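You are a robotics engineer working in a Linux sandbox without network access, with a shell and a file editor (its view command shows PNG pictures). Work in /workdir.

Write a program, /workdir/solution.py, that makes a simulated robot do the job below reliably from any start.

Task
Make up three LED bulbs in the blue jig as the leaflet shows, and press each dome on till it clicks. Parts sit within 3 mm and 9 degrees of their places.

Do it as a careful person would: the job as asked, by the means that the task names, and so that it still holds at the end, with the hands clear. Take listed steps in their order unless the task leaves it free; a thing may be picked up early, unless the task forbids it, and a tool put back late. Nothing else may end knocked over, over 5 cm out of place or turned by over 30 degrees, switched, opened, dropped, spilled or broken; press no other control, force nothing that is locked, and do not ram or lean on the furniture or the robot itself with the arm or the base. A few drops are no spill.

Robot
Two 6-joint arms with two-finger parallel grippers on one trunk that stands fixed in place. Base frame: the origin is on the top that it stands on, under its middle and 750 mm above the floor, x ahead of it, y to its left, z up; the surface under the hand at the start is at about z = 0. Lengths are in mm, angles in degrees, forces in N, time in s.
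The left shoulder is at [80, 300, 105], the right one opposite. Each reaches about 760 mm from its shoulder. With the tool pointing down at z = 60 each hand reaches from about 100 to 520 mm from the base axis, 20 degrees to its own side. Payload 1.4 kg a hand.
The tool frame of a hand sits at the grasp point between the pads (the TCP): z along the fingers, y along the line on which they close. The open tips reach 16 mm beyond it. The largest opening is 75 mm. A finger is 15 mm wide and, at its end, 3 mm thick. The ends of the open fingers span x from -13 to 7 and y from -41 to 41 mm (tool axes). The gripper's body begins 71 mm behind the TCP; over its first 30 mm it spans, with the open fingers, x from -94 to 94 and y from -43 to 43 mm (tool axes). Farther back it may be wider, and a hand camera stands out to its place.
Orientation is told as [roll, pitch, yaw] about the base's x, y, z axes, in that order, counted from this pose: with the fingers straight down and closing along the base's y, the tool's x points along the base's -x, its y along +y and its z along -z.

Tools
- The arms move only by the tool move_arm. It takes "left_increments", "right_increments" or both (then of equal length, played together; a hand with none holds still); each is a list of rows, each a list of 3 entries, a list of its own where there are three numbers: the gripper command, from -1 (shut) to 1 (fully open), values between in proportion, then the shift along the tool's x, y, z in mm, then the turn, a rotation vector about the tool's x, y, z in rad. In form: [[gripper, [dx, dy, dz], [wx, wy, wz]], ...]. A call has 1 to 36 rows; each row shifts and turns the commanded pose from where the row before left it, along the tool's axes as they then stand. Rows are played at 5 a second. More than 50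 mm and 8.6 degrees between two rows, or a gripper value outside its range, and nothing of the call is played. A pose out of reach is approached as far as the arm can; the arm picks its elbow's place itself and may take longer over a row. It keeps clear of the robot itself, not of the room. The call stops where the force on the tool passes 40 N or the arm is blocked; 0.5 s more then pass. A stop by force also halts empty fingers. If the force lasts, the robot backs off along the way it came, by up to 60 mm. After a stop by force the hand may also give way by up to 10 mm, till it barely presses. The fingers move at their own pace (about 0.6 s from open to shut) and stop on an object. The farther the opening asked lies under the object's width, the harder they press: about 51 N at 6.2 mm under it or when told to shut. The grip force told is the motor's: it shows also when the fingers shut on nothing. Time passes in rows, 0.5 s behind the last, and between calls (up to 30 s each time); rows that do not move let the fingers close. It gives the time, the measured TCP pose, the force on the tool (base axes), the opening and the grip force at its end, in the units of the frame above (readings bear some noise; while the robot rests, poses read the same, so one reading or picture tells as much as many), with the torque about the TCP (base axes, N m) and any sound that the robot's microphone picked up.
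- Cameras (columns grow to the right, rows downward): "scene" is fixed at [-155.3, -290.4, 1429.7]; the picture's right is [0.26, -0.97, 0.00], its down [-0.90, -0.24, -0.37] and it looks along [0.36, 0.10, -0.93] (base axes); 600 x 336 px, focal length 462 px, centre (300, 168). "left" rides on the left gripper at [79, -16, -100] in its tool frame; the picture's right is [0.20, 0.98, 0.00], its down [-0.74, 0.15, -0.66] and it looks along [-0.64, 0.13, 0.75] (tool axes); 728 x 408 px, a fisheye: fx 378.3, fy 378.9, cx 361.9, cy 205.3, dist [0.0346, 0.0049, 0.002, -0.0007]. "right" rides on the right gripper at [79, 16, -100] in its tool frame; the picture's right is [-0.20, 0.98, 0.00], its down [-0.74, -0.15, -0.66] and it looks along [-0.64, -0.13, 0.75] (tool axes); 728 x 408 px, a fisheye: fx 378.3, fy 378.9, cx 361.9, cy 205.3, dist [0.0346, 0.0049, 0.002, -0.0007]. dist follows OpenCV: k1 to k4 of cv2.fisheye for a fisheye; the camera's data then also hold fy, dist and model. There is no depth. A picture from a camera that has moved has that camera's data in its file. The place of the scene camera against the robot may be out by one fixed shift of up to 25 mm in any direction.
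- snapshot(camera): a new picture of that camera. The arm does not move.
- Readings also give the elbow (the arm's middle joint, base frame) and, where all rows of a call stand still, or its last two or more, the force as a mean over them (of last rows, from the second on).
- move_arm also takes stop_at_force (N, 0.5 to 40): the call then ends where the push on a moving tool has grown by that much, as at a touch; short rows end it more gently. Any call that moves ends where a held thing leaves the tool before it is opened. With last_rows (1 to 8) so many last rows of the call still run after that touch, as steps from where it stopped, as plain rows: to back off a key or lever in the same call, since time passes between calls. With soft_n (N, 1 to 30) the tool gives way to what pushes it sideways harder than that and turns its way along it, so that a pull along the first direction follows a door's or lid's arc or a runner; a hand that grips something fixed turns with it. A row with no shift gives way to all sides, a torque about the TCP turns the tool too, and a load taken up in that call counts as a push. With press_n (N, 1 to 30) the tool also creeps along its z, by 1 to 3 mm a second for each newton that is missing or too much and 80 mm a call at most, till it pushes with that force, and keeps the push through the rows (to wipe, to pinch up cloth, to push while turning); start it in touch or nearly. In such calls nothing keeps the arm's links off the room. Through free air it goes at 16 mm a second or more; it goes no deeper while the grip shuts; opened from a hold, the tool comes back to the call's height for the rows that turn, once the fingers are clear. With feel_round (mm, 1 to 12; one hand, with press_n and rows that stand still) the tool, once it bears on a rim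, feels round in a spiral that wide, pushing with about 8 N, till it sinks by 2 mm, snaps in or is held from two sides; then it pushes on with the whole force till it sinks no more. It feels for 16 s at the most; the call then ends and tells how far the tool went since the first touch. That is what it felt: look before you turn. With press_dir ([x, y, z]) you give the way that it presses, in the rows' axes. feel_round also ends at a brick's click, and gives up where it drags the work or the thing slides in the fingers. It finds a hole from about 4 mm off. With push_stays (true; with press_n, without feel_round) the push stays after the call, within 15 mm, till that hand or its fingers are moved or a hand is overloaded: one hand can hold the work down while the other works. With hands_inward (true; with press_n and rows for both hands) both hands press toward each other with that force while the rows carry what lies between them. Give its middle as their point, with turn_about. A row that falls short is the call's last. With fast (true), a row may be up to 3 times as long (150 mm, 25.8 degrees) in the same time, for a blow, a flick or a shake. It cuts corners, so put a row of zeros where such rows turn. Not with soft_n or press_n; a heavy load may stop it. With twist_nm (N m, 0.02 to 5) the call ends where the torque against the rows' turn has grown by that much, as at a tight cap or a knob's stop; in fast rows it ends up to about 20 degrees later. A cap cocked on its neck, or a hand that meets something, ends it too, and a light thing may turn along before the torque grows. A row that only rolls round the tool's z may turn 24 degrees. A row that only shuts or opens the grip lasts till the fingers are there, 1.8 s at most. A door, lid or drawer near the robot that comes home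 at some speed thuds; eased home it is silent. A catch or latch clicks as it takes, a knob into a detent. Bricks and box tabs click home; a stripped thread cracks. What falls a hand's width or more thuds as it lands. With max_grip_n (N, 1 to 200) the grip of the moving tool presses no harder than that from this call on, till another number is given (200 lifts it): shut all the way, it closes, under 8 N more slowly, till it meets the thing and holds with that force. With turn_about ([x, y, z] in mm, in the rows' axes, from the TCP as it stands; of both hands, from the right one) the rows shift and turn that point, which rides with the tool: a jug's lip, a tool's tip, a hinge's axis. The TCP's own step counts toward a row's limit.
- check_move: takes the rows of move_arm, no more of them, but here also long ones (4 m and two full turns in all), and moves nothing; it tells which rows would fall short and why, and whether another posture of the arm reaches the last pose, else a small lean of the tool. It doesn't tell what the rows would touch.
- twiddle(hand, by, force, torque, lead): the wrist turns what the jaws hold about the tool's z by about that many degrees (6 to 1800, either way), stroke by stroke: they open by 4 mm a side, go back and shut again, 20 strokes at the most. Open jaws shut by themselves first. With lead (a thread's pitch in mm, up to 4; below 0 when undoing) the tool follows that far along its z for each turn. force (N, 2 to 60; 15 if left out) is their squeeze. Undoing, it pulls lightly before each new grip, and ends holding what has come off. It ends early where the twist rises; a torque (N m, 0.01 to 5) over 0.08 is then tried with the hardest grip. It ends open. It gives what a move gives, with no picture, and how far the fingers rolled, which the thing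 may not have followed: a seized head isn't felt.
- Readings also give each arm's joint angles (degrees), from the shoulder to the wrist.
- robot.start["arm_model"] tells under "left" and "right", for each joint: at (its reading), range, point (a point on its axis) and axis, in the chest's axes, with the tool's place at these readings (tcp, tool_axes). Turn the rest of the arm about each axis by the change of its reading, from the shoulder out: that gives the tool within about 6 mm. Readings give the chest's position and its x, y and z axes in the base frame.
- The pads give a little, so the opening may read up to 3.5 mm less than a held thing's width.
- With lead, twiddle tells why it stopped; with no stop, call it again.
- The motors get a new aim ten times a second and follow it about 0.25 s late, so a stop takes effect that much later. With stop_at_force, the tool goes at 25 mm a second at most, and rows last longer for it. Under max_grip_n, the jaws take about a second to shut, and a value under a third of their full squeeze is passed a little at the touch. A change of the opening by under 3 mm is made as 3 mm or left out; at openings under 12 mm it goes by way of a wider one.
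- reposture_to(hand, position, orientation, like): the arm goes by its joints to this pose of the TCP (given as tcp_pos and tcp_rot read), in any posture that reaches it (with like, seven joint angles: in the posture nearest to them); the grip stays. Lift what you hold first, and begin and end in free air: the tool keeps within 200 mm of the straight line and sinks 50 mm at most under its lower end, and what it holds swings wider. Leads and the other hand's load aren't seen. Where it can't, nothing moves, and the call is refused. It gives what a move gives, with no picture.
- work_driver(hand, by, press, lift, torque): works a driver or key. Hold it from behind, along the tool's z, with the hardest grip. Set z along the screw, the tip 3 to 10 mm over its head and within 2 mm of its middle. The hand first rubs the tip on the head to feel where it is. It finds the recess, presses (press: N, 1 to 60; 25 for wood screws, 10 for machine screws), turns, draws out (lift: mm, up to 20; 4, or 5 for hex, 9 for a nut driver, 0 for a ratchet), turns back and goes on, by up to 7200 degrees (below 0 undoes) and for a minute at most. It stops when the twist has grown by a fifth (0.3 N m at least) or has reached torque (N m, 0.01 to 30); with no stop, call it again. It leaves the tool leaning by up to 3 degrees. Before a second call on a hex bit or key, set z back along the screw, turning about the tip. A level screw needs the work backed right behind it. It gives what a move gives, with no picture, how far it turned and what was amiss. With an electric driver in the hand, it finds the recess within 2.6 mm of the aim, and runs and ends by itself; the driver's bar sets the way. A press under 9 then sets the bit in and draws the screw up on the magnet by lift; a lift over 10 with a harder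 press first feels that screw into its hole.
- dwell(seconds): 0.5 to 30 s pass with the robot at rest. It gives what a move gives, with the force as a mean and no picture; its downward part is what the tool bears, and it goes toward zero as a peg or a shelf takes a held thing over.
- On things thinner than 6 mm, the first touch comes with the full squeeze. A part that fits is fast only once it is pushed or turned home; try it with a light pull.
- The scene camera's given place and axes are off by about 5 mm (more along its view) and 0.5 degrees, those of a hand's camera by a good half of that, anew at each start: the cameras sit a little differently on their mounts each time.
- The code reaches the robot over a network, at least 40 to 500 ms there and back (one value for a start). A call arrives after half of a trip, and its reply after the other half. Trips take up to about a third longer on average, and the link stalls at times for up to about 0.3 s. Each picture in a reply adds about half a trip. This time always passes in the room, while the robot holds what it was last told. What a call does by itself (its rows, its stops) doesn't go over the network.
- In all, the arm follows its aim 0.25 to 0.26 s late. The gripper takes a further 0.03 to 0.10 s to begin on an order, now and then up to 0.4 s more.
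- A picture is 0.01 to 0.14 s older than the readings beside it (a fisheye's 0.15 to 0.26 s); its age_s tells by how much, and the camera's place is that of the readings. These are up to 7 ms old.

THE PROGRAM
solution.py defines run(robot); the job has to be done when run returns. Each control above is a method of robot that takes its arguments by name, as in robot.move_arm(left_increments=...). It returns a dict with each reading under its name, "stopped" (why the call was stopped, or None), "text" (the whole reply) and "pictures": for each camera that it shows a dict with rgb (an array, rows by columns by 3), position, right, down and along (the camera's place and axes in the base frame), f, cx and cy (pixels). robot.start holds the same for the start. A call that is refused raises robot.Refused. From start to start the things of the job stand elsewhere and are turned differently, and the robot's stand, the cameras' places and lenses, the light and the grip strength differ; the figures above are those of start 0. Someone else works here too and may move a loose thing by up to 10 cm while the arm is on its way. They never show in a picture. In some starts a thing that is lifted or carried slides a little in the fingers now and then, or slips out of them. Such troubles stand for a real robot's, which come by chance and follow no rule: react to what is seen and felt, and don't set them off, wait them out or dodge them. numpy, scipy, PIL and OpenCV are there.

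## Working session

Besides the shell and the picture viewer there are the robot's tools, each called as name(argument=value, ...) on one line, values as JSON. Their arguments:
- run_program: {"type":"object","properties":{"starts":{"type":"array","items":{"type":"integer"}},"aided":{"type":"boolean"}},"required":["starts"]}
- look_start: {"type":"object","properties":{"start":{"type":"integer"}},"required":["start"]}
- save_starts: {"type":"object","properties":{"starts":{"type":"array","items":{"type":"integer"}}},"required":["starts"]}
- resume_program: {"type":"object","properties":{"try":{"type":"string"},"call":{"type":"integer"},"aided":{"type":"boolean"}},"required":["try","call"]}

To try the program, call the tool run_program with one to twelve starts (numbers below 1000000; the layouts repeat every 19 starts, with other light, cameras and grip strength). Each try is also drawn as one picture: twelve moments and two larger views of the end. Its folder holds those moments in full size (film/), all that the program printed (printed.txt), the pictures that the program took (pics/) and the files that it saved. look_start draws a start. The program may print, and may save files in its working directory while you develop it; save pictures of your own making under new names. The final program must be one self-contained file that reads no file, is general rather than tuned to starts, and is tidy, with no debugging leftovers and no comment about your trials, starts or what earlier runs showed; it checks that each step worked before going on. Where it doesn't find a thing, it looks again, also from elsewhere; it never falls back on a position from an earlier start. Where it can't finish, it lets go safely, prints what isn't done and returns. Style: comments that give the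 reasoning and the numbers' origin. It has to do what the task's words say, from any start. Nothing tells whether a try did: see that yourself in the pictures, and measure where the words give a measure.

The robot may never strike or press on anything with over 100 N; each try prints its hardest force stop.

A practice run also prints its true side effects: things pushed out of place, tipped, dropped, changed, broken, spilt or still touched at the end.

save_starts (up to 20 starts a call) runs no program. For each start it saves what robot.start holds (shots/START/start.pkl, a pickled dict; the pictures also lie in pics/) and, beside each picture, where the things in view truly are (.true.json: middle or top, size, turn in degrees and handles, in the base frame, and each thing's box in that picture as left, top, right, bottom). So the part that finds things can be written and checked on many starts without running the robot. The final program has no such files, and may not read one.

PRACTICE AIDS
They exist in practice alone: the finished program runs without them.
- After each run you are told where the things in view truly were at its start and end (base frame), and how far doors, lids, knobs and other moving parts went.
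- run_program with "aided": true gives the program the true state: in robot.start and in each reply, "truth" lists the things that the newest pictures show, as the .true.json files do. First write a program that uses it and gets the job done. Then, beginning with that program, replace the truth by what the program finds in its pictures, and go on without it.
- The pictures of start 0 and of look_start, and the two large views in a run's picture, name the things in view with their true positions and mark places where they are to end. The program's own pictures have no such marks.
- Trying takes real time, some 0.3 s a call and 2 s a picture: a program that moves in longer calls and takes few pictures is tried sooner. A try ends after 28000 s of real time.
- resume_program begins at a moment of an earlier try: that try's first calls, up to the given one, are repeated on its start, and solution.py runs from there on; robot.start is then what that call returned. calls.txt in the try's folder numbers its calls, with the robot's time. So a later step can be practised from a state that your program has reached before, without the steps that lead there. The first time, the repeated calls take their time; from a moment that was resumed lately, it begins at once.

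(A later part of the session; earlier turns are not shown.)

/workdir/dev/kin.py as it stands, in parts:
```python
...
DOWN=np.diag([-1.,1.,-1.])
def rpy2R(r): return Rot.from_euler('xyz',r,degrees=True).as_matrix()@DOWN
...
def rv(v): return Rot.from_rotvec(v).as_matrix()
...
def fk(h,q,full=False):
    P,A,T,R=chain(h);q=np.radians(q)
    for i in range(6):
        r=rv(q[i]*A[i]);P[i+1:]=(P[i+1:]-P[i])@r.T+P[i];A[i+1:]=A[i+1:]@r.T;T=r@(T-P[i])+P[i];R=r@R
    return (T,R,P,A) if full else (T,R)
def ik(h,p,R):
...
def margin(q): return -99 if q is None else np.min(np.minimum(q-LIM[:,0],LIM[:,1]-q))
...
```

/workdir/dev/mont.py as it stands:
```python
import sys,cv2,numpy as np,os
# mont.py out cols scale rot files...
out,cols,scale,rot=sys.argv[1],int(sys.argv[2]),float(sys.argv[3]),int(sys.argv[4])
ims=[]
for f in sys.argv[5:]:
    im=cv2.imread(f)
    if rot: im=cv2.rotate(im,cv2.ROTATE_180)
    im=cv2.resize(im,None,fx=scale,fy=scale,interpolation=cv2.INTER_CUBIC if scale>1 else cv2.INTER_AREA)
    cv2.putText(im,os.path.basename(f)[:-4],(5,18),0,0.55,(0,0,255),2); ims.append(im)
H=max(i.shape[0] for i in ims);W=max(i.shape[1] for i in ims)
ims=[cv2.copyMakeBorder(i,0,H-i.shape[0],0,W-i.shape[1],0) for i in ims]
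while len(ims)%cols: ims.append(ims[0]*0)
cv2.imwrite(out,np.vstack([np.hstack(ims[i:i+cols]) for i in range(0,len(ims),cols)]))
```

run_program(starts=[0])

```text
start 0: the program ran to its end; ended at 78 s after 85 calls; force stops 0; side effects: none; picture: runs/004_start0/film.png
truly, at the start (base frame, mm): bulb housing middle [219.0, 10.0, 45.0], turned -36.0 degrees; green driver board middle [485.0, 31.0, 26.0], turned -47.0 degrees; yellow-dotted lamp plate middle [304.0, -400.0, 26.0], turned -90.0 degrees; bulb housing middle [484.0, 147.0, 45.0], turned 123.0 degrees; green driver board middle [244.0, -104.0, 26.0], turned -107.0 degrees; yellow-dotted lamp plate middle [304.0, -475.0, 26.0], turned -90.0 degrees; bulb housing middle [405.0, 246.0, 45.0], turned 159.0 degrees; green driver board middle [229.0, 237.0, 26.0], turned 66.0 degrees; yellow-dotted lamp plate middle [304.0, -550.0, 26.0], turned -90.0 degrees; opal dome middle [430.0, -220.0, 35.0], turned -148.0 degrees; opal dome middle [436.0, -542.0, 35.0], turned 166.0 degrees; opal dome middle [366.0, -629.0, 35.0], turned 64.0 degrees; bulb job board middle [359.0, -190.0, 19.0], turned -90.0 degrees; blue bulb jig middle [314.0, -190.0, 35.0], turned -90.0 degrees; bulb leaflet middle [626.0, -209.0, 133.0], turned -90.0 degrees
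truly, at the end (base frame, mm): bulb housing middle [219.0, 10.0, 45.0], turned -36.0 degrees; green driver board middle [485.0, 31.0, 26.0], turned -47.0 degrees; yellow-dotted lamp plate middle [304.0, -400.0, 26.0], turned -90.0 degrees; bulb housing middle [484.0, 147.0, 45.0], turned 123.0 degrees; green driver board middle [244.0, -104.0, 26.0], turned -107.0 degrees; yellow-dotted lamp plate middle [304.0, -475.0, 26.0], turned -90.0 degrees; bulb housing middle [405.0, 246.0, 45.0], turned 159.0 degrees; green driver board middle [229.0, 237.0, 26.0], turned 66.0 degrees; yellow-dotted lamp plate middle [304.0, -550.0, 26.0], turned -90.0 degrees; opal dome middle [430.0, -220.0, 35.0], turned -148.0 degrees; opal dome middle [436.0, -542.0, 35.0], turned 166.0 degrees; opal dome middle [366.0, -629.0, 35.0], turned 64.0 degrees; blue bulb jig middle [314.0, -190.0, 35.0], turned -90.0 degrees; bulb job board middle [359.0, -190.0, 19.0], turned -90.0 degrees; bulb leaflet middle [626.0, -209.0, 133.0], turned -90.0 degrees
129.2] [-0.1, -24.5, 1.7] F [2.8, 0.7, 0.2] dt 0.8 None
[0, 0, 0] (0, 0, 1) 0 1 moved [ 0.1 -0.1  0.1] [-0.27 -0.11  0.98] at [ 381.3 -330.   129.3] [-0.4, -24.6, 2.8] F [3.4, -0.2, 1.3] dt 0.8 None
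[0, 0, 0] (0, 0, -1) 0 1 moved [-0.1 -0.1  0. ] [ 0.09  0.   -0.26] at [ 381.2 -330.1  129.3] [-0.3, -24.6, 2.5] F [3.5, 0.4, 1.0] dt 0.8 None
[0, 0, 0] (0, 0, -1) 0 1 moved [ 0.   1.1 -0.1] [ 0.27  0.11 -0.78] at [ 381.2 -329.   129.2] [0.0, -24.5, 1.6] F [2.2, 0.0, 0.9] dt 0.8 None
[0, 0, 0] (0, 0, -1) 0 1 moved [-0.1  0.1 -0.1] [ 0.36  0.01 -0.83] at [ 381.1 -328.9  129.1] [0.4, -24.5, 0.6] F [2.1, 0.4, 0.4] dt 0.7 None
[0, 0, 0] (0, 0, 5) 0 1 moved [ 0.4 -0.4  0.3] [-0.53 -0.33  3.95] at [ 381.5 -329.3  129.4] [-0.2, -24.8, 4.8] F [2.1, 0.2, 0.7] dt 0.8 None
[0, 0, 0] (0, 0, -5) 0 1 moved [-0.4  0.4  0.5] [ 0.36  0.12 -4.13] at [ 381.1 -328.9  129.9] [0.2, -24.7, 0.5] F [3.3, -0.5, 0.8] dt 0.8 None
[0, -150, 0] (0, 0, 0) 0 4 moved [  -3.8 -150.3    2.6] [-0.81 -0.6  -0.68] at [ 377.3 -479.2  132.5] [-0.7, -25.3, 0.2] F [-4.1, 3.8, -3.5] dt 1.4 None
[0, 0, 0] (0, 0, 0) 0 1 moved [ 0.1 -0.3 -1.2] [ 0.09  0.1  -0.06] at [ 377.4 -479.5  131.3] [-0.6, -25.2, 0.1] F [-3.4, 2.8, -2.1] dt 0.8 None
[0, 0, 0] (0, 0, 0) 5 1 moved [ 0.1 -0.1  0.1] [0. 0. 0.] at [ 377.5 -479.6  131.4] [-0.6, -25.2, 0.1] F [-3.0, 2.7, -1.4] dt 1.8 None
[0, 150, 0] (0, 0, 0) 3 4 moved [  2.1 150.4  -0.1] [0.91 0.9  0.52] at [ 379.6 -329.2  131.3] [0.4, -24.3, 0.2] F [2.9, -1.7, 0.5] dt 2.0 None
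[0, 0, 0] (0, 0, 0) 0 1 moved [-0.1  0.   0. ] [0. 0. 0.] at [ 379.5 -329.2  131.3] [0.4, -24.3, 0.2] F [3.8, -0.8, 1.3] dt 0.8 None
[0, 0, 0] (0, 0, 0) 5 1 moved [ 0.   0.1 -0.1] [0. 0. 0.] at [ 379.5 -329.1  131.2] [0.4, -24.3, 0.2] F [3.1, -0.4, 1.7] dt 1.8 None
time: 77.5
left_tcp_pos: [395.4, 295.4, 107.7]
left_tcp_rot: [-0.4, 1.2, 0.1]
left_contact_force: [-0.1, 1.3, -0.2]
left_mean force: [0.2, 0.2, -0.01]
left_torque: [0.02, -0.03, -0.03]
left_finger_gap: 75.1
left_finger_force: 0.1
left_joint angles: [0.5, 25.2, 0.0, 77.9, 78.1, 89.6, 0.6]
left_elbow: [192.1, 299.1, 343.9]
right_tcp_pos: [379.4, -329.1, 131.2]
right_tcp_rot: [0.4, -24.3, 0.2]
right_contact_force: [2.9, -0.6, 1.9]
right_mean force: [3.18, -0.63, 1.67]
right_torque: [0.01, 0.01, 0.02]
right_finger_gap: 75.1
right_finger_force: 0.1
right_joint angles: [-5.9, -2.1, 0.0, 105.9, 52.1, 87.0, -5.6]
right_elbow: [70.1, -300.9, 369.0]
chest position: [-0.1, 0.1, 104.9]
chest axes: [[1.0, 0.0, 0.0], [0.0, 1.0, 0.0], [0.0, 0.0, 1.0]]
```

```bash
cd /workdir; head -72 runs/004_start0/printed.txt | sed 's/(0, 0, 0)//; s/dt.*//; s/  */ /g'
```

```text
go right [ 380. -330. 130.] [0, -25, 0] -> [380.2, -329.9, 128.6] [-0.1, -24.1, -0.3] [5.6, 0.7, 2.6] None [] 1.4
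[0, 0, 0] 0 1 moved [ 0. 0. -0.1] [0. 0. 0.] at [ 380.2 -329.9 128.5] [-0.1, -24.1, -0.3] F [2.6, -0.1, 1.3] 
[0, 0, 0] 0 1 moved [0. 0. 0.] [0. 0. 0.] at [ 380.2 -329.9 128.5] [-0.1, -24.1, -0.3] F [4.0, 0.0, 1.4] 
[0, 0, 0] 0 1 moved [-0.1 0. 0. ] [0. 0. 0.] at [ 380.1 -329.9 128.5] [-0.1, -24.1, -0.3] F [2.8, 0.8, 1.7] 
[0, 0, 0] 10 1 moved [-0.1 0. -0.1] [0. 0. 0.] at [ 380. -329.9 128.4] [-0.1, -24.1, -0.3] F [4.1, -0.1, 1.2] 
[1, 0, 0] 0 1 moved [ 0.1 0. -0.1] [0. 0. 0.] at [ 380.1 -329.9 128.3] [-0.1, -24.1, -0.3] F [1.0, 0.4, -0.4] 
[1, 0, 0] 0 1 moved [ 0. -0.3 -0.1] [0. 0. 0.] at [ 380.1 -330.2 128.2] [-0.1, -24.1, -0.3] F [-1.3, 1.9, -1.1] 
[1, 0, 0] 0 1 moved [ 0.1 0.3 -0.1] [0. 0. 0.] at [ 380.2 -329.9 128.1] [-0.1, -24.1, -0.3] F [-0.5, 0.5, -0.6] 
[1, 0, 0] 0 1 moved [ 0. -0.3 0. ] [0. 0. 0.] at [ 380.2 -330.2 128.1] [-0.1, -24.1, -0.3] F [-0.3, 0.1, -0.7] 
[1, 0, 0] 0 1 moved [0.1 0.1 0. ] [0. 0. 0.] at [ 380.3 -330.1 128.1] [-0.1, -24.1, -0.3] F [-1.9, 0.1, -1.1] 
[-1, 0, 0] 0 1 moved [ 0. -0.1 0.1] [0. 0. 0.] at [ 380.3 -330.2 128.2] [-0.1, -24.1, -0.3] F [-1.6, 0.8, -1.4] 
[-1, 0, 0] 0 1 moved [ 0.1 -0.1 0.1] [0. 0. 0.] at [ 380.4 -330.3 128.3] [-0.1, -24.1, -0.3] F [-1.7, 0.8, -1.3] 
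[-1, 0, 0] 0 1 moved [-0.1 0.2 0.1] [-0. -0.1 0. ] at [ 380.3 -330.1 128.4] [-0.1, -24.2, -0.3] F [0.6, 0.9, 0.5] 
[-1, 0, 0] 0 1 moved [ 0. -0.1 0.2] [0. 0. 0.] at [ 380.3 -330.2 128.6] [-0.1, -24.2, -0.3] F [2.7, -0.6, 0.9] 
[-1, 0, 0] 0 1 moved [-0.1 -0.1 0.1] [0. 0. 0.] at [ 380.2 -330.3 128.7] [-0.1, -24.2, -0.3] F [2.6, 0.4, 0.6] 
[3, 0, 0] 0 1 moved [ 0.2 0.3 -0.3] [0. 0. 0.] at [ 380.4 -330. 128.4] [-0.1, -24.2, -0.3] F [-2.9, 0.8, -0.4] 
[3, 0, 0] 0 1 moved [ 0.2 -0.1 0.1] [ 0. -0. 0.1] at [ 380.6 -330.1 128.5] [-0.1, -24.2, -0.2] F [-4.9, 0.3, -2.5] 
[-3, 0, 0] 0 1 moved [ 0.5 -0.1 0.7] [-0. -0.1 -0.1] at [ 381.1 -330.2 129.2] [-0.1, -24.3, -0.3] F [1.0, -0.3, 0.2] 
[-3, 0, 0] 0 1 moved [-0.1 -0.4 0.2] [0. 0. 0.] at [ 381. -330.6 129.4] [-0.1, -24.3, -0.3] F [3.0, -0.3, 1.7] 
[10, 0, 0] 0 1 moved [ 4.7 0.1 -0.7] [-0. -0.1 0.1] at [ 385.7 -330.5 128.7] [-0.1, -24.4, -0.2] F [-4.5, 0.6, -3.0] 
[-10, 0, 0] 0 1 moved [-4.5 0.1 -0.5] [ 0. 0.2 -0.1] at [ 381.2 -330.4 128.2] [-0.1, -24.2, -0.3] F [4.1, -0.1, 1.4] 
[30, 0, 0] 0 1 moved [25.2 -1. 1.8] [-0.09 -0.8 0.26] at [ 406.4 -331.4 130. ] [-0.2, -25.0, 0.0] F [-6.1, -0.1, -2.6] 
[-30, 0, 0] 0 1 moved [-24.7 0.7 0.4] [ 0.09 0.4 -0.16] at [ 381.7 -330.7 130.4] [-0.1, -24.6, -0.2] F [5.8, 0.5, 2.9] 
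[0, 0, 0] 5 1 moved [-0.1 0. -0.2] [0. 0. 0.] at [ 381.6 -330.7 130.2] [-0.1, -24.6, -0.2] F [4.1, 0.6, 2.0] 
[0, 1, 0] 0 1 moved [0. 0.5 0. ] [0. 0.1 0. ] at [ 381.6 -330.2 130.2] [-0.1, -24.5, -0.2] F [2.5, -0.3, -0.2] 
[0, 1, 0] 0 1 moved [ 0.3 1.2 -0.3] [-0.09 0. 0.16] at [ 381.9 -329. 129.9] [-0.2, -24.5, 0.0] F [3.2, -0.9, 1.0] 
[0, 1, 0] 0 1 moved [0. 0.3 0. ] [0.09 0. 0.04] at [ 381.9 -328.7 129.9] [-0.1, -24.5, 0.0] F [4.0, -1.1, 1.2] 
[0, 1, 0] 0 1 moved [0. 0.2 0. ] [0. 0. 0.] at [ 381.9 -328.5 129.9] [-0.1, -24.5, 0.0] F [2.7, -0.8, 1.4] 
[0, 1, 0] 0 1 moved [-0.2 1.6 0.3] [ 0. -0.1 0. ] at [ 381.7 -326.9 130.2] [-0.1, -24.6, 0.0] F [3.6, -0.3, 1.3] 
[0, -1, 0] 0 1 moved [ 0. -0.2 -0.1] [0.09 0.1 0.04] at [ 381.7 -327.1 130.1] [0.0, -24.5, 0.0] F [3.3, 0.4, 1.2] 
[0, -1, 0] 0 1 moved [-0.2 -0.9 -0.3] [ 0. 0. -0.1] at [ 381.5 -328. 129.8] [0.0, -24.5, -0.1] F [1.7, 0.2, 1.2] 
[0, -1, 0] 0 1 moved [-0.1 -0.3 0. ] [-0. -0.1 0. ] at [ 381.4 -328.3 129.8] [0.0, -24.6, -0.1] F [4.7, 0.2, 2.4] 
[0, -1, 0] 0 1 moved [ 0.1 -0.6 0.1] [ 0. 0.1 -0.1] at [ 381.5 -328.9 129.9] [0.0, -24.5, -0.2] F [1.6, 0.0, 0.3] 
[0, -1, 0] 0 1 moved [ 0. -0.1 0. ] [0. 0. 0.] at [ 381.5 -329. 129.9] [0.0, -24.5, -0.2] F [2.3, 0.5, 0.3] 
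[0, 3, 0] 0 1 moved [0. 0.8 0.1] [0. 0. 0.] at [ 381.5 -328.2 130. ] [0.0, -24.5, -0.2] F [2.6, 0.7, 2.0] 
[0, 3, 0] 0 1 moved [-0.2 2.3 0.1] [-0. -0.1 0.1] at [ 381.3 -325.9 130.1] [0.0, -24.6, -0.1] F [3.4, -1.9, 1.3] 
[0, -3, 0] 0 1 moved [ 0. -1.1 0. ] [ 0.09 -0. -0.06] at [ 381.3 -327. 130.1] [0.1, -24.6, -0.2] F [2.6, 0.3, 0.7] 
[0, -3, 0] 0 1 moved [-0.3 -1.9 0. ] [-0.09 0. -0.04] at [ 381. -328.9 130.1] [0.0, -24.6, -0.2] F [2.8, 0.3, 1.1] 
[0, 10, 0] 0 1 moved [0.2 7.3 0.2] [ 0.27 -0. 0.12] at [ 381.2 -321.6 130.3] [0.3, -24.6, -0.2] F [4.7, -0.7, 2.0] 
[0, -10, 0] 0 1 moved [-0.3 -7.2 -0.4] [-0.27 0. -0.12] at [ 380.9 -328.8 129.9] [0.0, -24.6, -0.2] F [1.4, 1.2, -0.7] 
[0, 30, 0] 0 1 moved [ 0.1 28.9 -0.9] [0.36 0.3 0.27] at [ 381. -299.9 129. ] [0.4, -24.3, -0.1] F [3.3, -1.2, 0.2] 
[0, -30, 0] 0 1 moved [ -1.8 -28.5 0.5] [-0.55 -0.2 -0.25] at [ 379.2 -328.4 129.5] [-0.2, -24.5, -0.1] F [0.1, 1.3, 0.2] 
[0, 0, 0] 5 1 moved [-0.2 -0.9 0. ] [-0.09 0. -0.04] at [ 379. -329.3 129.5] [-0.3, -24.5, -0.1] F [1.2, 0.3, 0.1] 
[0, 0, 1] 0 1 moved [ 0.1 -0.2 -0.1] [0. 0. 0.] at [ 379.1 -329.5 129.4] [-0.3, -24.5, -0.1] F [-0.6, 1.3, -1.6] 
[0, 0, 1] 0 1 moved [0. 0.1 0.1] [0. 0. 0.] at [ 379.1 -329.4 129.5] [-0.3, -24.5, -0.1] F [-0.8, 1.0, -1.3] 
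[0, 0, 1] 0 1 moved [-0.1 -0.4 0.2] [0. 0. 0.] at [ 379. -329.8 129.7] [-0.3, -24.5, -0.1] F [-0.1, -0.1, -2.7] 
[0, 0, 1] 0 1 moved [0.1 0.5 0.4] [0. 0. 0.] at [ 379.1 -329.3 130.1] [-0.3, -24.5, -0.1] F [-2.7, 0.7, -3.8] 
[0, 0, 1] 0 1 moved [ 0.4 -0.8 1.8] [-0. -0.1 0. ] at [ 379.5 -330.1 131.9] [-0.3, -24.6, -0.1] F [-1.8, 1.4, -1.8] 
[0, 0, -1] 0 1 moved [0.1 0.1 0. ] [0. 0. 0.] at [ 379.6 -330. 131.9] [-0.3, -24.6, -0.1] F [-1.8, 1.1, -1.4] 
[0, 0, -1] 0 1 moved [0. 0.1 0. ] [0. 0. 0.] at [ 379.6 -329.9 131.9] [-0.3, -24.6, -0.1] F [-1.3, 0.6, -0.2] 
[0, 0, -1] 0 1 moved [0. 0. 0.] [0. 0. 0.] at [ 379.6 -329.9 131.9] [-0.3, -24.6, -0.1] F [-0.8, 0.4, -0.3] 
[0, 0, -1] 0 1 moved [ 0. -0.1 0. ] [-0. -0.1 -0. ] at [ 379.6 -330. 131.9] [-0.3, -24.7, -0.1] F [-0.7, 0.8, 1.1] 
[0, 0, -1] 0 1 moved [0.4 0. 0. ] [-0. -0.1 0. ] at [ 380. -330. 131.9] [-0.3, -24.8, -0.1] F [0.0, 1.4, 0.9] 
[0, 0, 3] 0 1 moved [-0.1 -0.1 0.2] [0. 0. 0.] at [ 379.9 -330.1 132.1] [-0.3, -24.8, -0.1] F [0.5, 0.8, 0.5] 
[0, 0, 3] 0 1 moved [-0.6 0.2 1.2] [ 0. 0.2 -0. ] at [ 379.3 -329.9 133.3] [-0.3, -24.6, -0.1] F [-2.0, 0.1, -4.2] 
[0, 0, -3] 0 1 moved [ 0. 0. -0.1] [0. 0. 0.] at [ 379.3 -329.9 133.2] [-0.3, -24.6, -0.1] F [-0.4, 1.3, 0.3] 
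[0, 0, -3] 0 1 moved [ 1.4 -0.2 0. ] [-0. -0.3 -0. ] at [ 380.7 -330.1 133.2] [-0.3, -24.9, -0.1] F [1.2, 0.4, 2.9] 
[0, 0, 10] 0 1 moved [-2.3 0.1 2.8] [0. 0.5 0. ] at [ 378.4 -330. 136. ] [-0.3, -24.4, -0.1] F [1.0, 0.2, -2.4] 
[0, 0, -10] 0 1 moved [ 2.8 -0.5 -2.7] [-0. -0.7 -0. ] at [ 381.2 -330.5 133.3] [-0.3, -25.1, -0.1] F [3.0, 1.2, 3.1] 
[0, 0, 30] 0 1 moved [-1.9 0.6 24.4] [0. 0.3 0. ] at [ 379.3 -329.9 157.7] [-0.3, -24.8, -0.1] F [-4.7, 1.4, -5.6] 
[0, 0, -30] 0 1 moved [ 1.4 -0.2 -24.9] [-0. -0.2 -0. ] at [ 380.7 -330.1 132.8] [-0.3, -25.0, -0.1] F [2.4, 0.3, 2.5] 
[0, 0, 0] 5 1 moved [-0.1 0. -0.2] [0. 0.1 0. ] at [ 380.6 -330.1 132.6] [-0.3, -24.9, -0.1] F [0.5, 0.7, 1.3] 
[0, 0, 0] (0, 1, 0) 0 1 moved [-0.9 -0.3 -1.8] [0.09 0.5 0.24] at [ 379.7 -330.4 130.8] [-0.2, -24.4, 0.1] F [-5.1, 1.6, -3.8] 
[0, 0, 0] (0, 1, 0) 0 1 moved [-0.2 0.3 -0.8] [-0. 0.9 0. ] at [ 379.5 -330.1 130. ] [-0.2, -23.5, 0.1] F [-2.5, 0.9, -3.5] 
[0, 0, 0] (0, 1, 0) 0 1 moved [0.1 0.3 0.5] [ 0.09 1. -0.06] at [ 379.6 -329.8 130.5] [-0.1, -22.5, 0.0] F [-3.7, 1.0, -2.9] 
[0, 0, 0] (0, -1, 0) 0 1 moved [ 1.4 -0.1 0.7] [ 0. -0.3 0.1] at [ 381. -329.9 131.2] [-0.1, -22.8, 0.1] F [2.3, 0.5, 1.4] 
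[0, 0, 0] (0, -1, 0) 0 1 moved [-0.1 -0.3 -1.8] [ 0. -0.3 -0.1] at [ 380.9 -330.2 129.4] [-0.1, -23.1, 0.0] F [3.2, 0.1, 2.1] 
[0, 0, 0] (0, -1, 0) 0 1 moved [-0.5 0.5 0.1] [ 0.09 -1.2 0.14] at [ 380.4 -329.7 129.5] [0.0, -24.3, 0.1] F [5.9, -0.2, 2.7] 
[0, 0, 0] (0, 5, 0) 0 1 moved [-2.1 0.8 0.8] [ 0.18 3.6 -0.02] at [ 378.3 -328.9 130.3] [0.2, -20.7, 0.0] F [-4.5, -0.7, -2.9] 
[0, 0, 0] (0, -5, 0) 0 1 moved [ 2.5 0. -0.4] [-0.09 -3.7 0.06] at [ 380.8 -328.9 129.9] [0.1, -24.4, 0.1] F [6.5, -1.5, 3.4] 
[0, 0, 0] (0, 0, 1) 0 1 moved [ 0.2 -0.5 -0.4] [-0.09 -0.1 0.76] at [ 381. -329.4 129.5] [0.0, -24.5, 0.9] F [2.6, 0.4, 1.6] 
[0, 0, 0] (0, 0, 1) 0 1 moved [ 0.2 -0.5 -0.3] [-0.09 -0. 0.76] at [ 381.2 -329.9 129.2] [-0.1, -24.5, 1.7] F [2.8, 0.7, 0.2] 
```

```bash
cd /workdir; sed -n '1,/^def margin/p' dev/kin.py > dev/base1.py; cat >> dev/base1.py <<'EOF'
import pickle,cv2
def lean(psi,th): return rv([0,0,np.radians(psi)])@rv([0,-np.radians(th),0])@DOWN
class Bot:
    def __init__(s,robot):
        s.r=robot; s.last=robot.start; s.log=[]
        s.cmd={h:s.pose(h) for h in('left','right')}
        s.g={'left':1.,'right':1.}
    def pose(s,h): return np.array(s.last[h+'_tcp_pos']),rpy2R(s.last[h+'_tcp_rot'])
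    def play(s,h,poses,**k):
        rows=[];p0,R0=s.cmd[h]
        for p,R in poses:
            rows.append([s.g[h],list(map(float,R0.T@(p-p0))),list(map(float,Rot.from_matrix(R0.T@R).as_rotvec()))]);p0,R0=p,R
        for i in range(0,len(rows),36):
            s.last=s.r.move_arm(**{h+'_increments':rows[i:i+36]},**k)
        s.cmd[h]=(p0,R0)
        if s.last['stopped'] or 'out of reach' in s.last['text']: print('!!',s.last['stopped'],[k for k in s.last if 'reach' in k])
    def go(s,h,p,psi,th,hold=2,cart=False,**k):
        p=np.array(p,float);R=lean(psi,th);q1=ik(h,p,R)
        if margin(q1)<2: print('skip',h,p,psi,th);return False
        p0,R0=s.cmd[h];q0=ik(h,p0,R0);w=Rot.from_matrix(R0.T@R).as_rotvec()
        n=1
        while True:
            if cart: ps=[(p0+(p-p0)*i/n,R0@rv(w*i/n)) for i in range(n+1)]
            else: ps=[fk(h,q0+(q1-q0)*i/n) for i in range(n+1)]
            if all(np.linalg.norm(a[0]-b[0])<35 and Rot.from_matrix(a[1].T@b[1]).magnitude()<.13 for a,b in zip(ps,ps[1:])): break
            n+=1
        s.play(h,ps[1:]+[ps[-1]]*hold,**k);return True
    def snap(s,c,name=None):
        r=s.r.snapshot(camera=c)
        s.log.append(dict(name=name,cam=c,pic=r['pictures'][c],truth=r.get('truth'),read={k:v for k,v in s.last.items() if k not in('pictures','truth')},cmd=dict(s.cmd)))
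        return r
    def save(s): pickle.dump(s.log,open('log.pkl','wb'))
EOF
cat dev/base1.py > solution.py; cat >> solution.py <<'EOF'
def run(robot):
    b=Bot(robot)
    def v(h,p,psi,th,**k):
        if b.go(h,p,psi,th,**k): b.snap(h)
    h='right'
    v(h,[380,-250,190],0,20)
    for y in (-100,-190,-280):
        for psi,th,z in ((0,25,130),(45,25,130),(90,25,130),(-45,25,130),(0,10,120),(20,40,150)):
            v(h,[314,y,z],psi,th)
    v(h,[314,-280,85],0,25);v(h,[314,-280,85],0,0);v(h,[290,-280,85],0,45);v(h,[314,-280,85],90,15);v(h,[314,-280,140],0,15)
    v(h,[304,-440,140],-20,20)
    v(h,[304,-400,58],0,10);v(h,[304,-400,50],0,30);v(h,[270,-400,45],0,50);v(h,[304,-475,58],0,0);v(h,[304,-475,58],60,10);v(h,[304,-475,58],-60,20)
    v(h,[380,-500,120],-30,20)
    v(h,[400,-520,80],-30,25);v(h,[370,-510,50],-30,45);v(h,[380,-500,150],-30,20)
    v(h,[330,-380,170],0,20)
    h='left'
    v(h,[380,250,160],0,20)
    v(h,[405,246,110],0,10);v(h,[405,246,110],0,30);v(h,[350,246,80],0,45);v(h,[350,246,70],0,30);v(h,[380,246,130],0,20)
    v(h,[405,246,110],-60,20);v(h,[405,290,100],-70,40);v(h,[405,246,130],0,20)
    v(h,[250,246,130],0,20);v(h,[229,237,65],0,0);v(h,[229,237,60],0,25);v(h,[229,237,65],-60,20);v(h,[229,237,65],60,20);v(h,[229,237,130],0,20)
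    v(h,[304,100,130],-30,20);v(h,[219,10,130],-60,20);v(h,[300,0,150],-50,25);v(h,[314,-100,140],-55,25);v(h,[314,-100,140],-20,25);v(h,[400,100,150],-30,25);v(h,[330,200,170],0,20)
    b.save()
EOF
```

```text
(no output)
```

run_program(starts=[0], aided=true)

```text
start 0: the program ran to its end; ended at 140 s after 116 calls; force stops 0; side effects: none; picture: runs/005_start0/film.png
truly, at the start (base frame, mm): bulb housing middle [219.0, 10.0, 45.0], turned -36.0 degrees; green driver board middle [485.0, 31.0, 26.0], turned -47.0 degrees; yellow-dotted lamp plate middle [304.0, -400.0, 26.0], turned -90.0 degrees; bulb housing middle [484.0, 147.0, 45.0], turned 123.0 degrees; green driver board middle [244.0, -104.0, 26.0], turned -107.0 degrees; yellow-dotted lamp plate middle [304.0, -475.0, 26.0], turned -90.0 degrees; bulb housing middle [405.0, 246.0, 45.0], turned 159.0 degrees; green driver board middle [229.0, 237.0, 26.0], turned 66.0 degrees; yellow-dotted lamp plate middle [304.0, -550.0, 26.0], turned -90.0 degrees; opal dome middle [430.0, -220.0, 35.0], turned -148.0 degrees; opal dome middle [436.0, -542.0, 35.0], turned 166.0 degrees; opal dome middle [366.0, -629.0, 35.0], turned 64.0 degrees; bulb job board middle [359.0, -190.0, 19.0], turned -90.0 degrees; blue bulb jig middle [314.0, -190.0, 35.0], turned -90.0 degrees; bulb leaflet middle [626.0, -209.0, 133.0], turned -90.0 degrees
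truly, at the end (base frame, mm): bulb housing middle [219.0, 10.0, 45.0], turned -36.0 degrees; green driver board middle [485.0, 31.0, 26.0], turned -47.0 degrees; yellow-dotted lamp plate middle [304.0, -400.0, 26.0], turned -90.0 degrees; bulb housing middle [484.0, 147.0, 45.0], turned 123.0 degrees; green driver board middle [244.0, -104.0, 26.0], turned -107.0 degrees; yellow-dotted lamp plate middle [304.0, -475.0, 26.0], turned -90.0 degrees; bulb housing middle [405.0, 246.0, 45.0], turned 159.0 degrees; green driver board middle [229.0, 237.0, 26.0], turned 66.0 degrees; yellow-dotted lamp plate middle [304.0, -550.0, 26.0], turned -90.0 degrees; opal dome middle [430.0, -220.0, 35.0], turned -148.0 degrees; opal dome middle [436.0, -542.0, 35.0], turned 166.0 degrees; opal dome middle [366.0, -629.0, 35.0], turned 64.0 degrees; blue bulb jig middle [314.0, -190.0, 35.0], turned -90.0 degrees; bulb job board middle [359.0, -190.0, 19.0], turned -90.0 degrees; bulb leaflet middle [626.0, -209.0, 133.0], turned -90.0 degrees
!! None ['left hand out of reach, approached as far as the arm can']
!! None ['left hand out of reach, approached as far as the arm can']
!! None ['left hand out of reach, approached as far as the arm can']
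```

```bash
cd /workdir; cat runs/005_start0/printed.txt; python3 -c "
import pickle,cv2,numpy as np
L=pickle.load(open('runs/005_start0/log.pkl','rb'))
import os;os.makedirs('v/d',exist_ok=True)
for i,e in enumerate(L):
    cv2.imwrite(f'v/d/{i:02d}.png',e['pic']['rgb'][:,:,::-1])
    h=e['cam'];k=[k for k in e['read'] if 'reach' in k]
    if k: print(i,e['read'][k[0]],e['read'][h+'_joint angles'],e['read'][h+'_tcp_pos'],e['cmd'][h][0])
print(len(L))
"; python3 dev/mont.py v/a.png 5 0.5 1 v/d/{19..56}.png
```

```text
!! None ['left hand out of reach, approached as far as the arm can']
!! None ['left hand out of reach, approached as far as the arm can']
!! None ['left hand out of reach, approached as far as the arm can']
48 row 2 (row 2: the arm would meet the robot's body; short by 1.0 mm and 3.0 degrees) [23.6, -32.7, 0.0, 143.0, 47.6, 95.8, 14.7] [226.5, 233.4, 59.8] [229. 237.  65.]
49 row 15 (row 15: joint 6 at its end (1 is at the shoulder); short by 1.0 mm and 5.0 degrees) [24.6, -17.8, 0.0, 133.8, 71.4, 103.4, 117.6] [219.0, 228.1, 57.7] [229. 237.  65.]
55 row 4 (row 4: joint 4 at its end (1 is at the shoulder); short by 3.0 mm and 4.0 degrees) [37.2, 54.3, 0.0, 17.3, 85.7, 101.3, 37.6] [469.3, -3.0, 156.0] [ 314. -100.  140.]
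58
```

View /workdir/v/a.png

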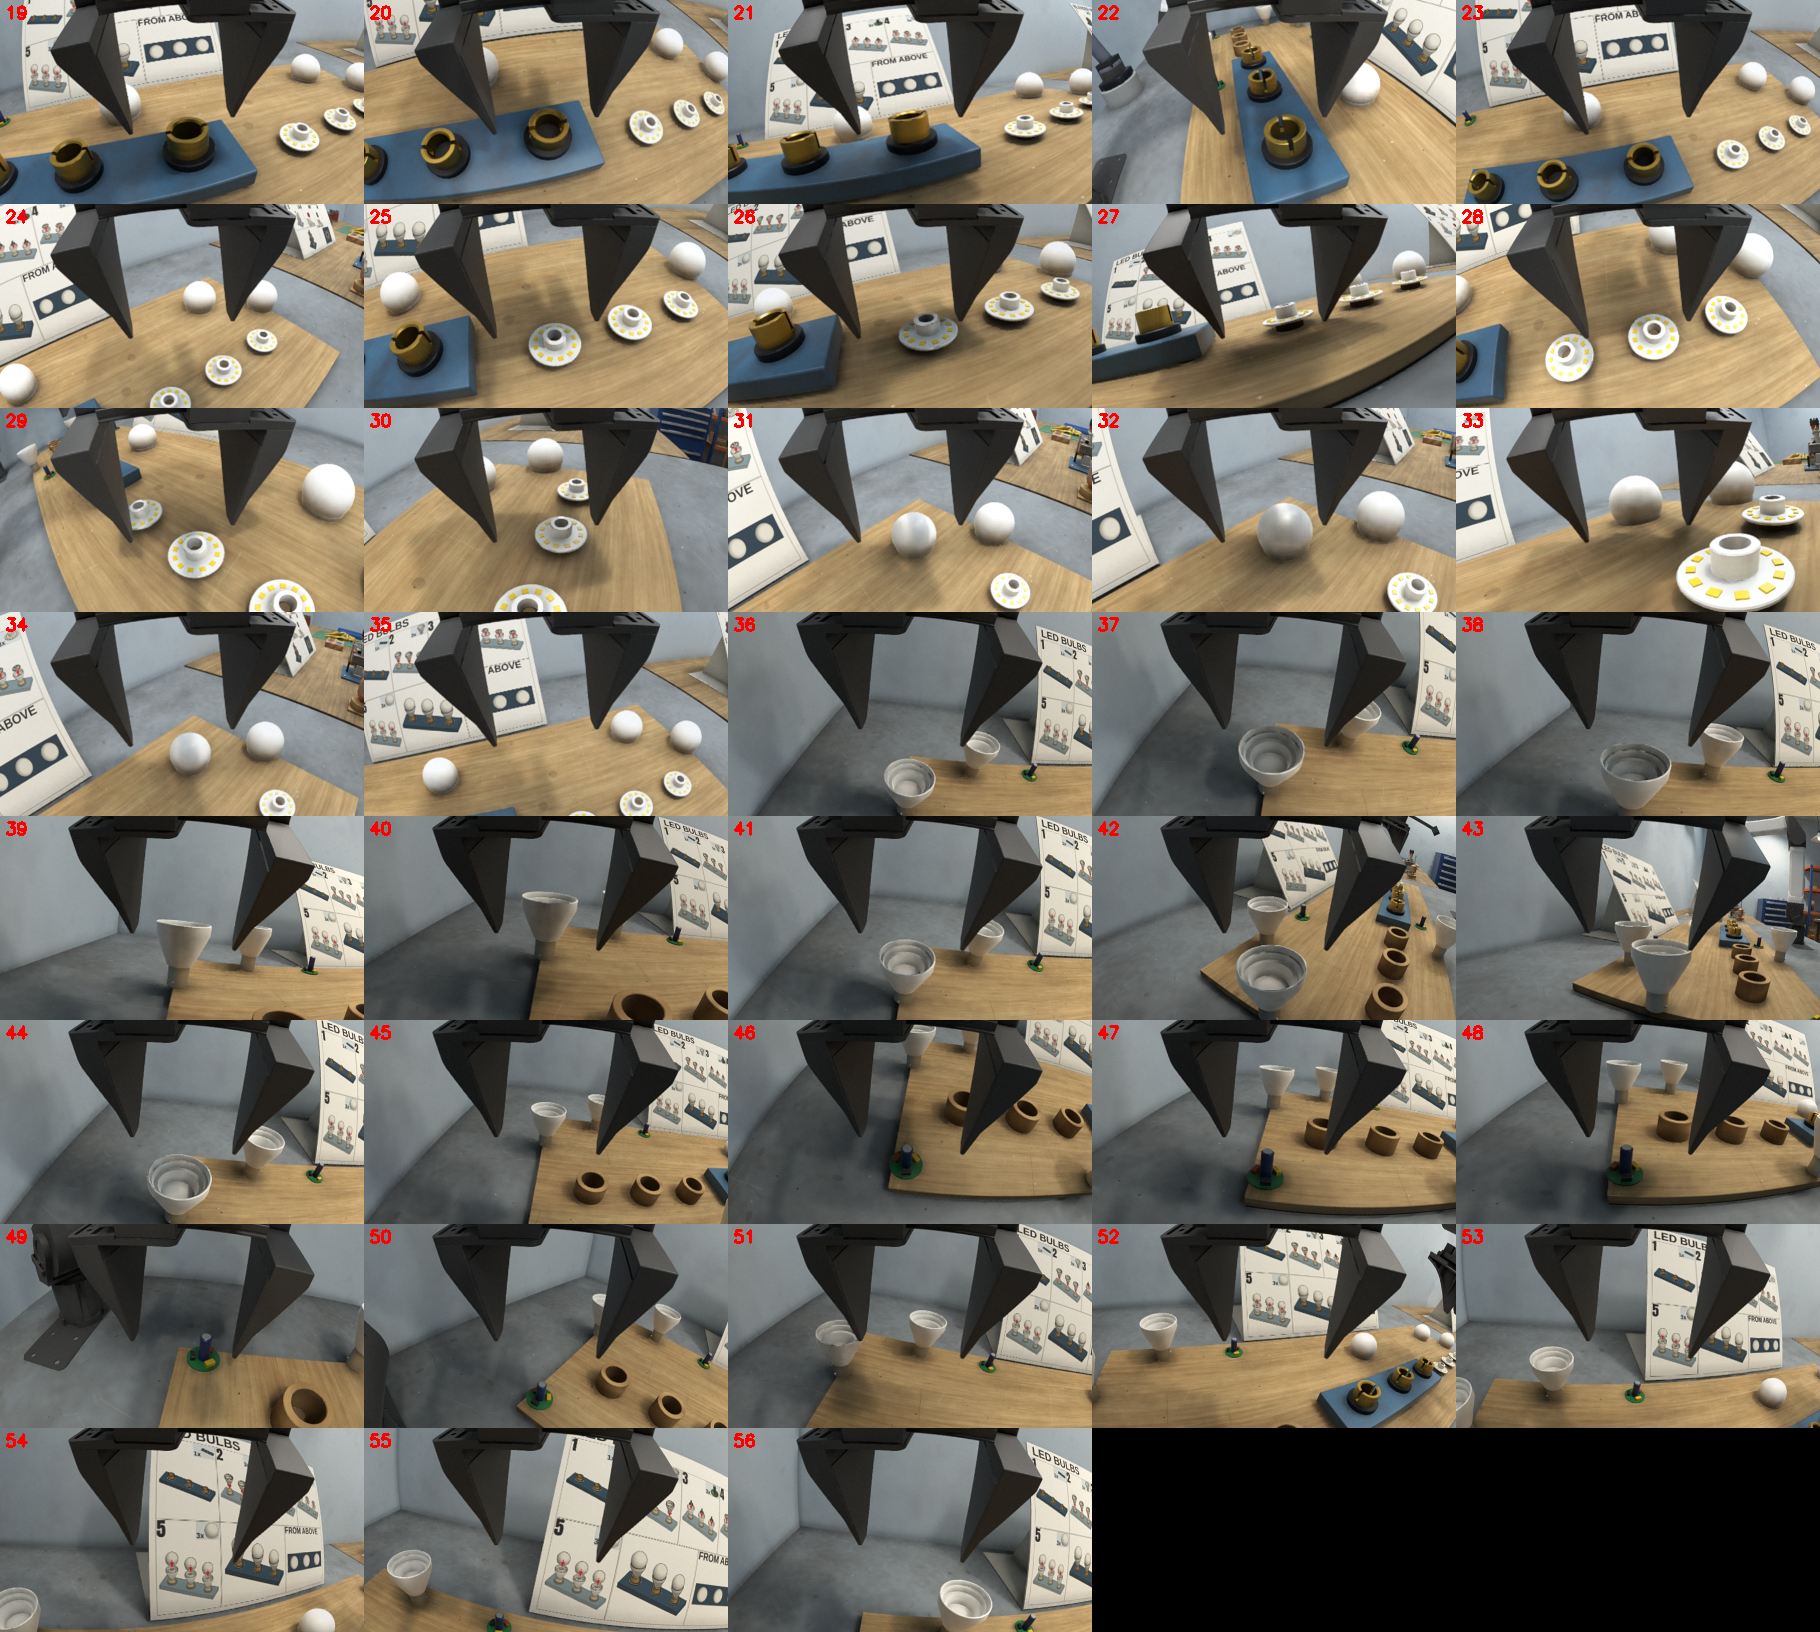

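```bash
cd /workdir; cat > dev/crop.py <<'EOF'
import sys,cv2,numpy as np
# crop.py out cols size  file:cx:cy:half ...  (coordinates in the 180-degree turned picture)
out,cols,size=sys.argv[1],int(sys.argv[2]),int(sys.argv[3]);ims=[]
for a in sys.argv[4:]:
    f,x,y,r=a.split(':');x,y,r=int(x),int(y),int(r)
    im=cv2.rotate(cv2.imread(f),cv2.ROTATE_180);im=cv2.copyMakeBorder(im,r,r,r,r,0)[y:y+2*r,x:x+2*r]
    im=cv2.resize(im,(size,size),interpolation=cv2.INTER_CUBIC)
    g=np.log(0.45)/np.log(max(np.mean(im),5)/255);im=(255*(im/255.)**min(g,1)).astype(np.uint8)
    cv2.putText(im,f.split('/')[-1][:-4],(5,18),0,0.55,(0,0,255),2);ims.append(im)
while len(ims)%cols: ims.append(ims[0]*0)
cv2.imwrite(out,np.vstack([np.hstack(ims[i:i+cols]) for i in range(0,len(ims),cols)]))
EOF
python3 dev/crop.py v/a.png 3 560 v/d/22.png:390:285:70 v/d/33.png:560:310:130 v/d/33.png:360:190:70 v/d/39.png:368:272:75 v/d/43.png:410:320:85 v/d/37.png:358:305:80 v/d/47.png:345:295:50 v/d/49.png:410:260:50 v/d/27.png:392:222:60
```

```text
(no output)
```

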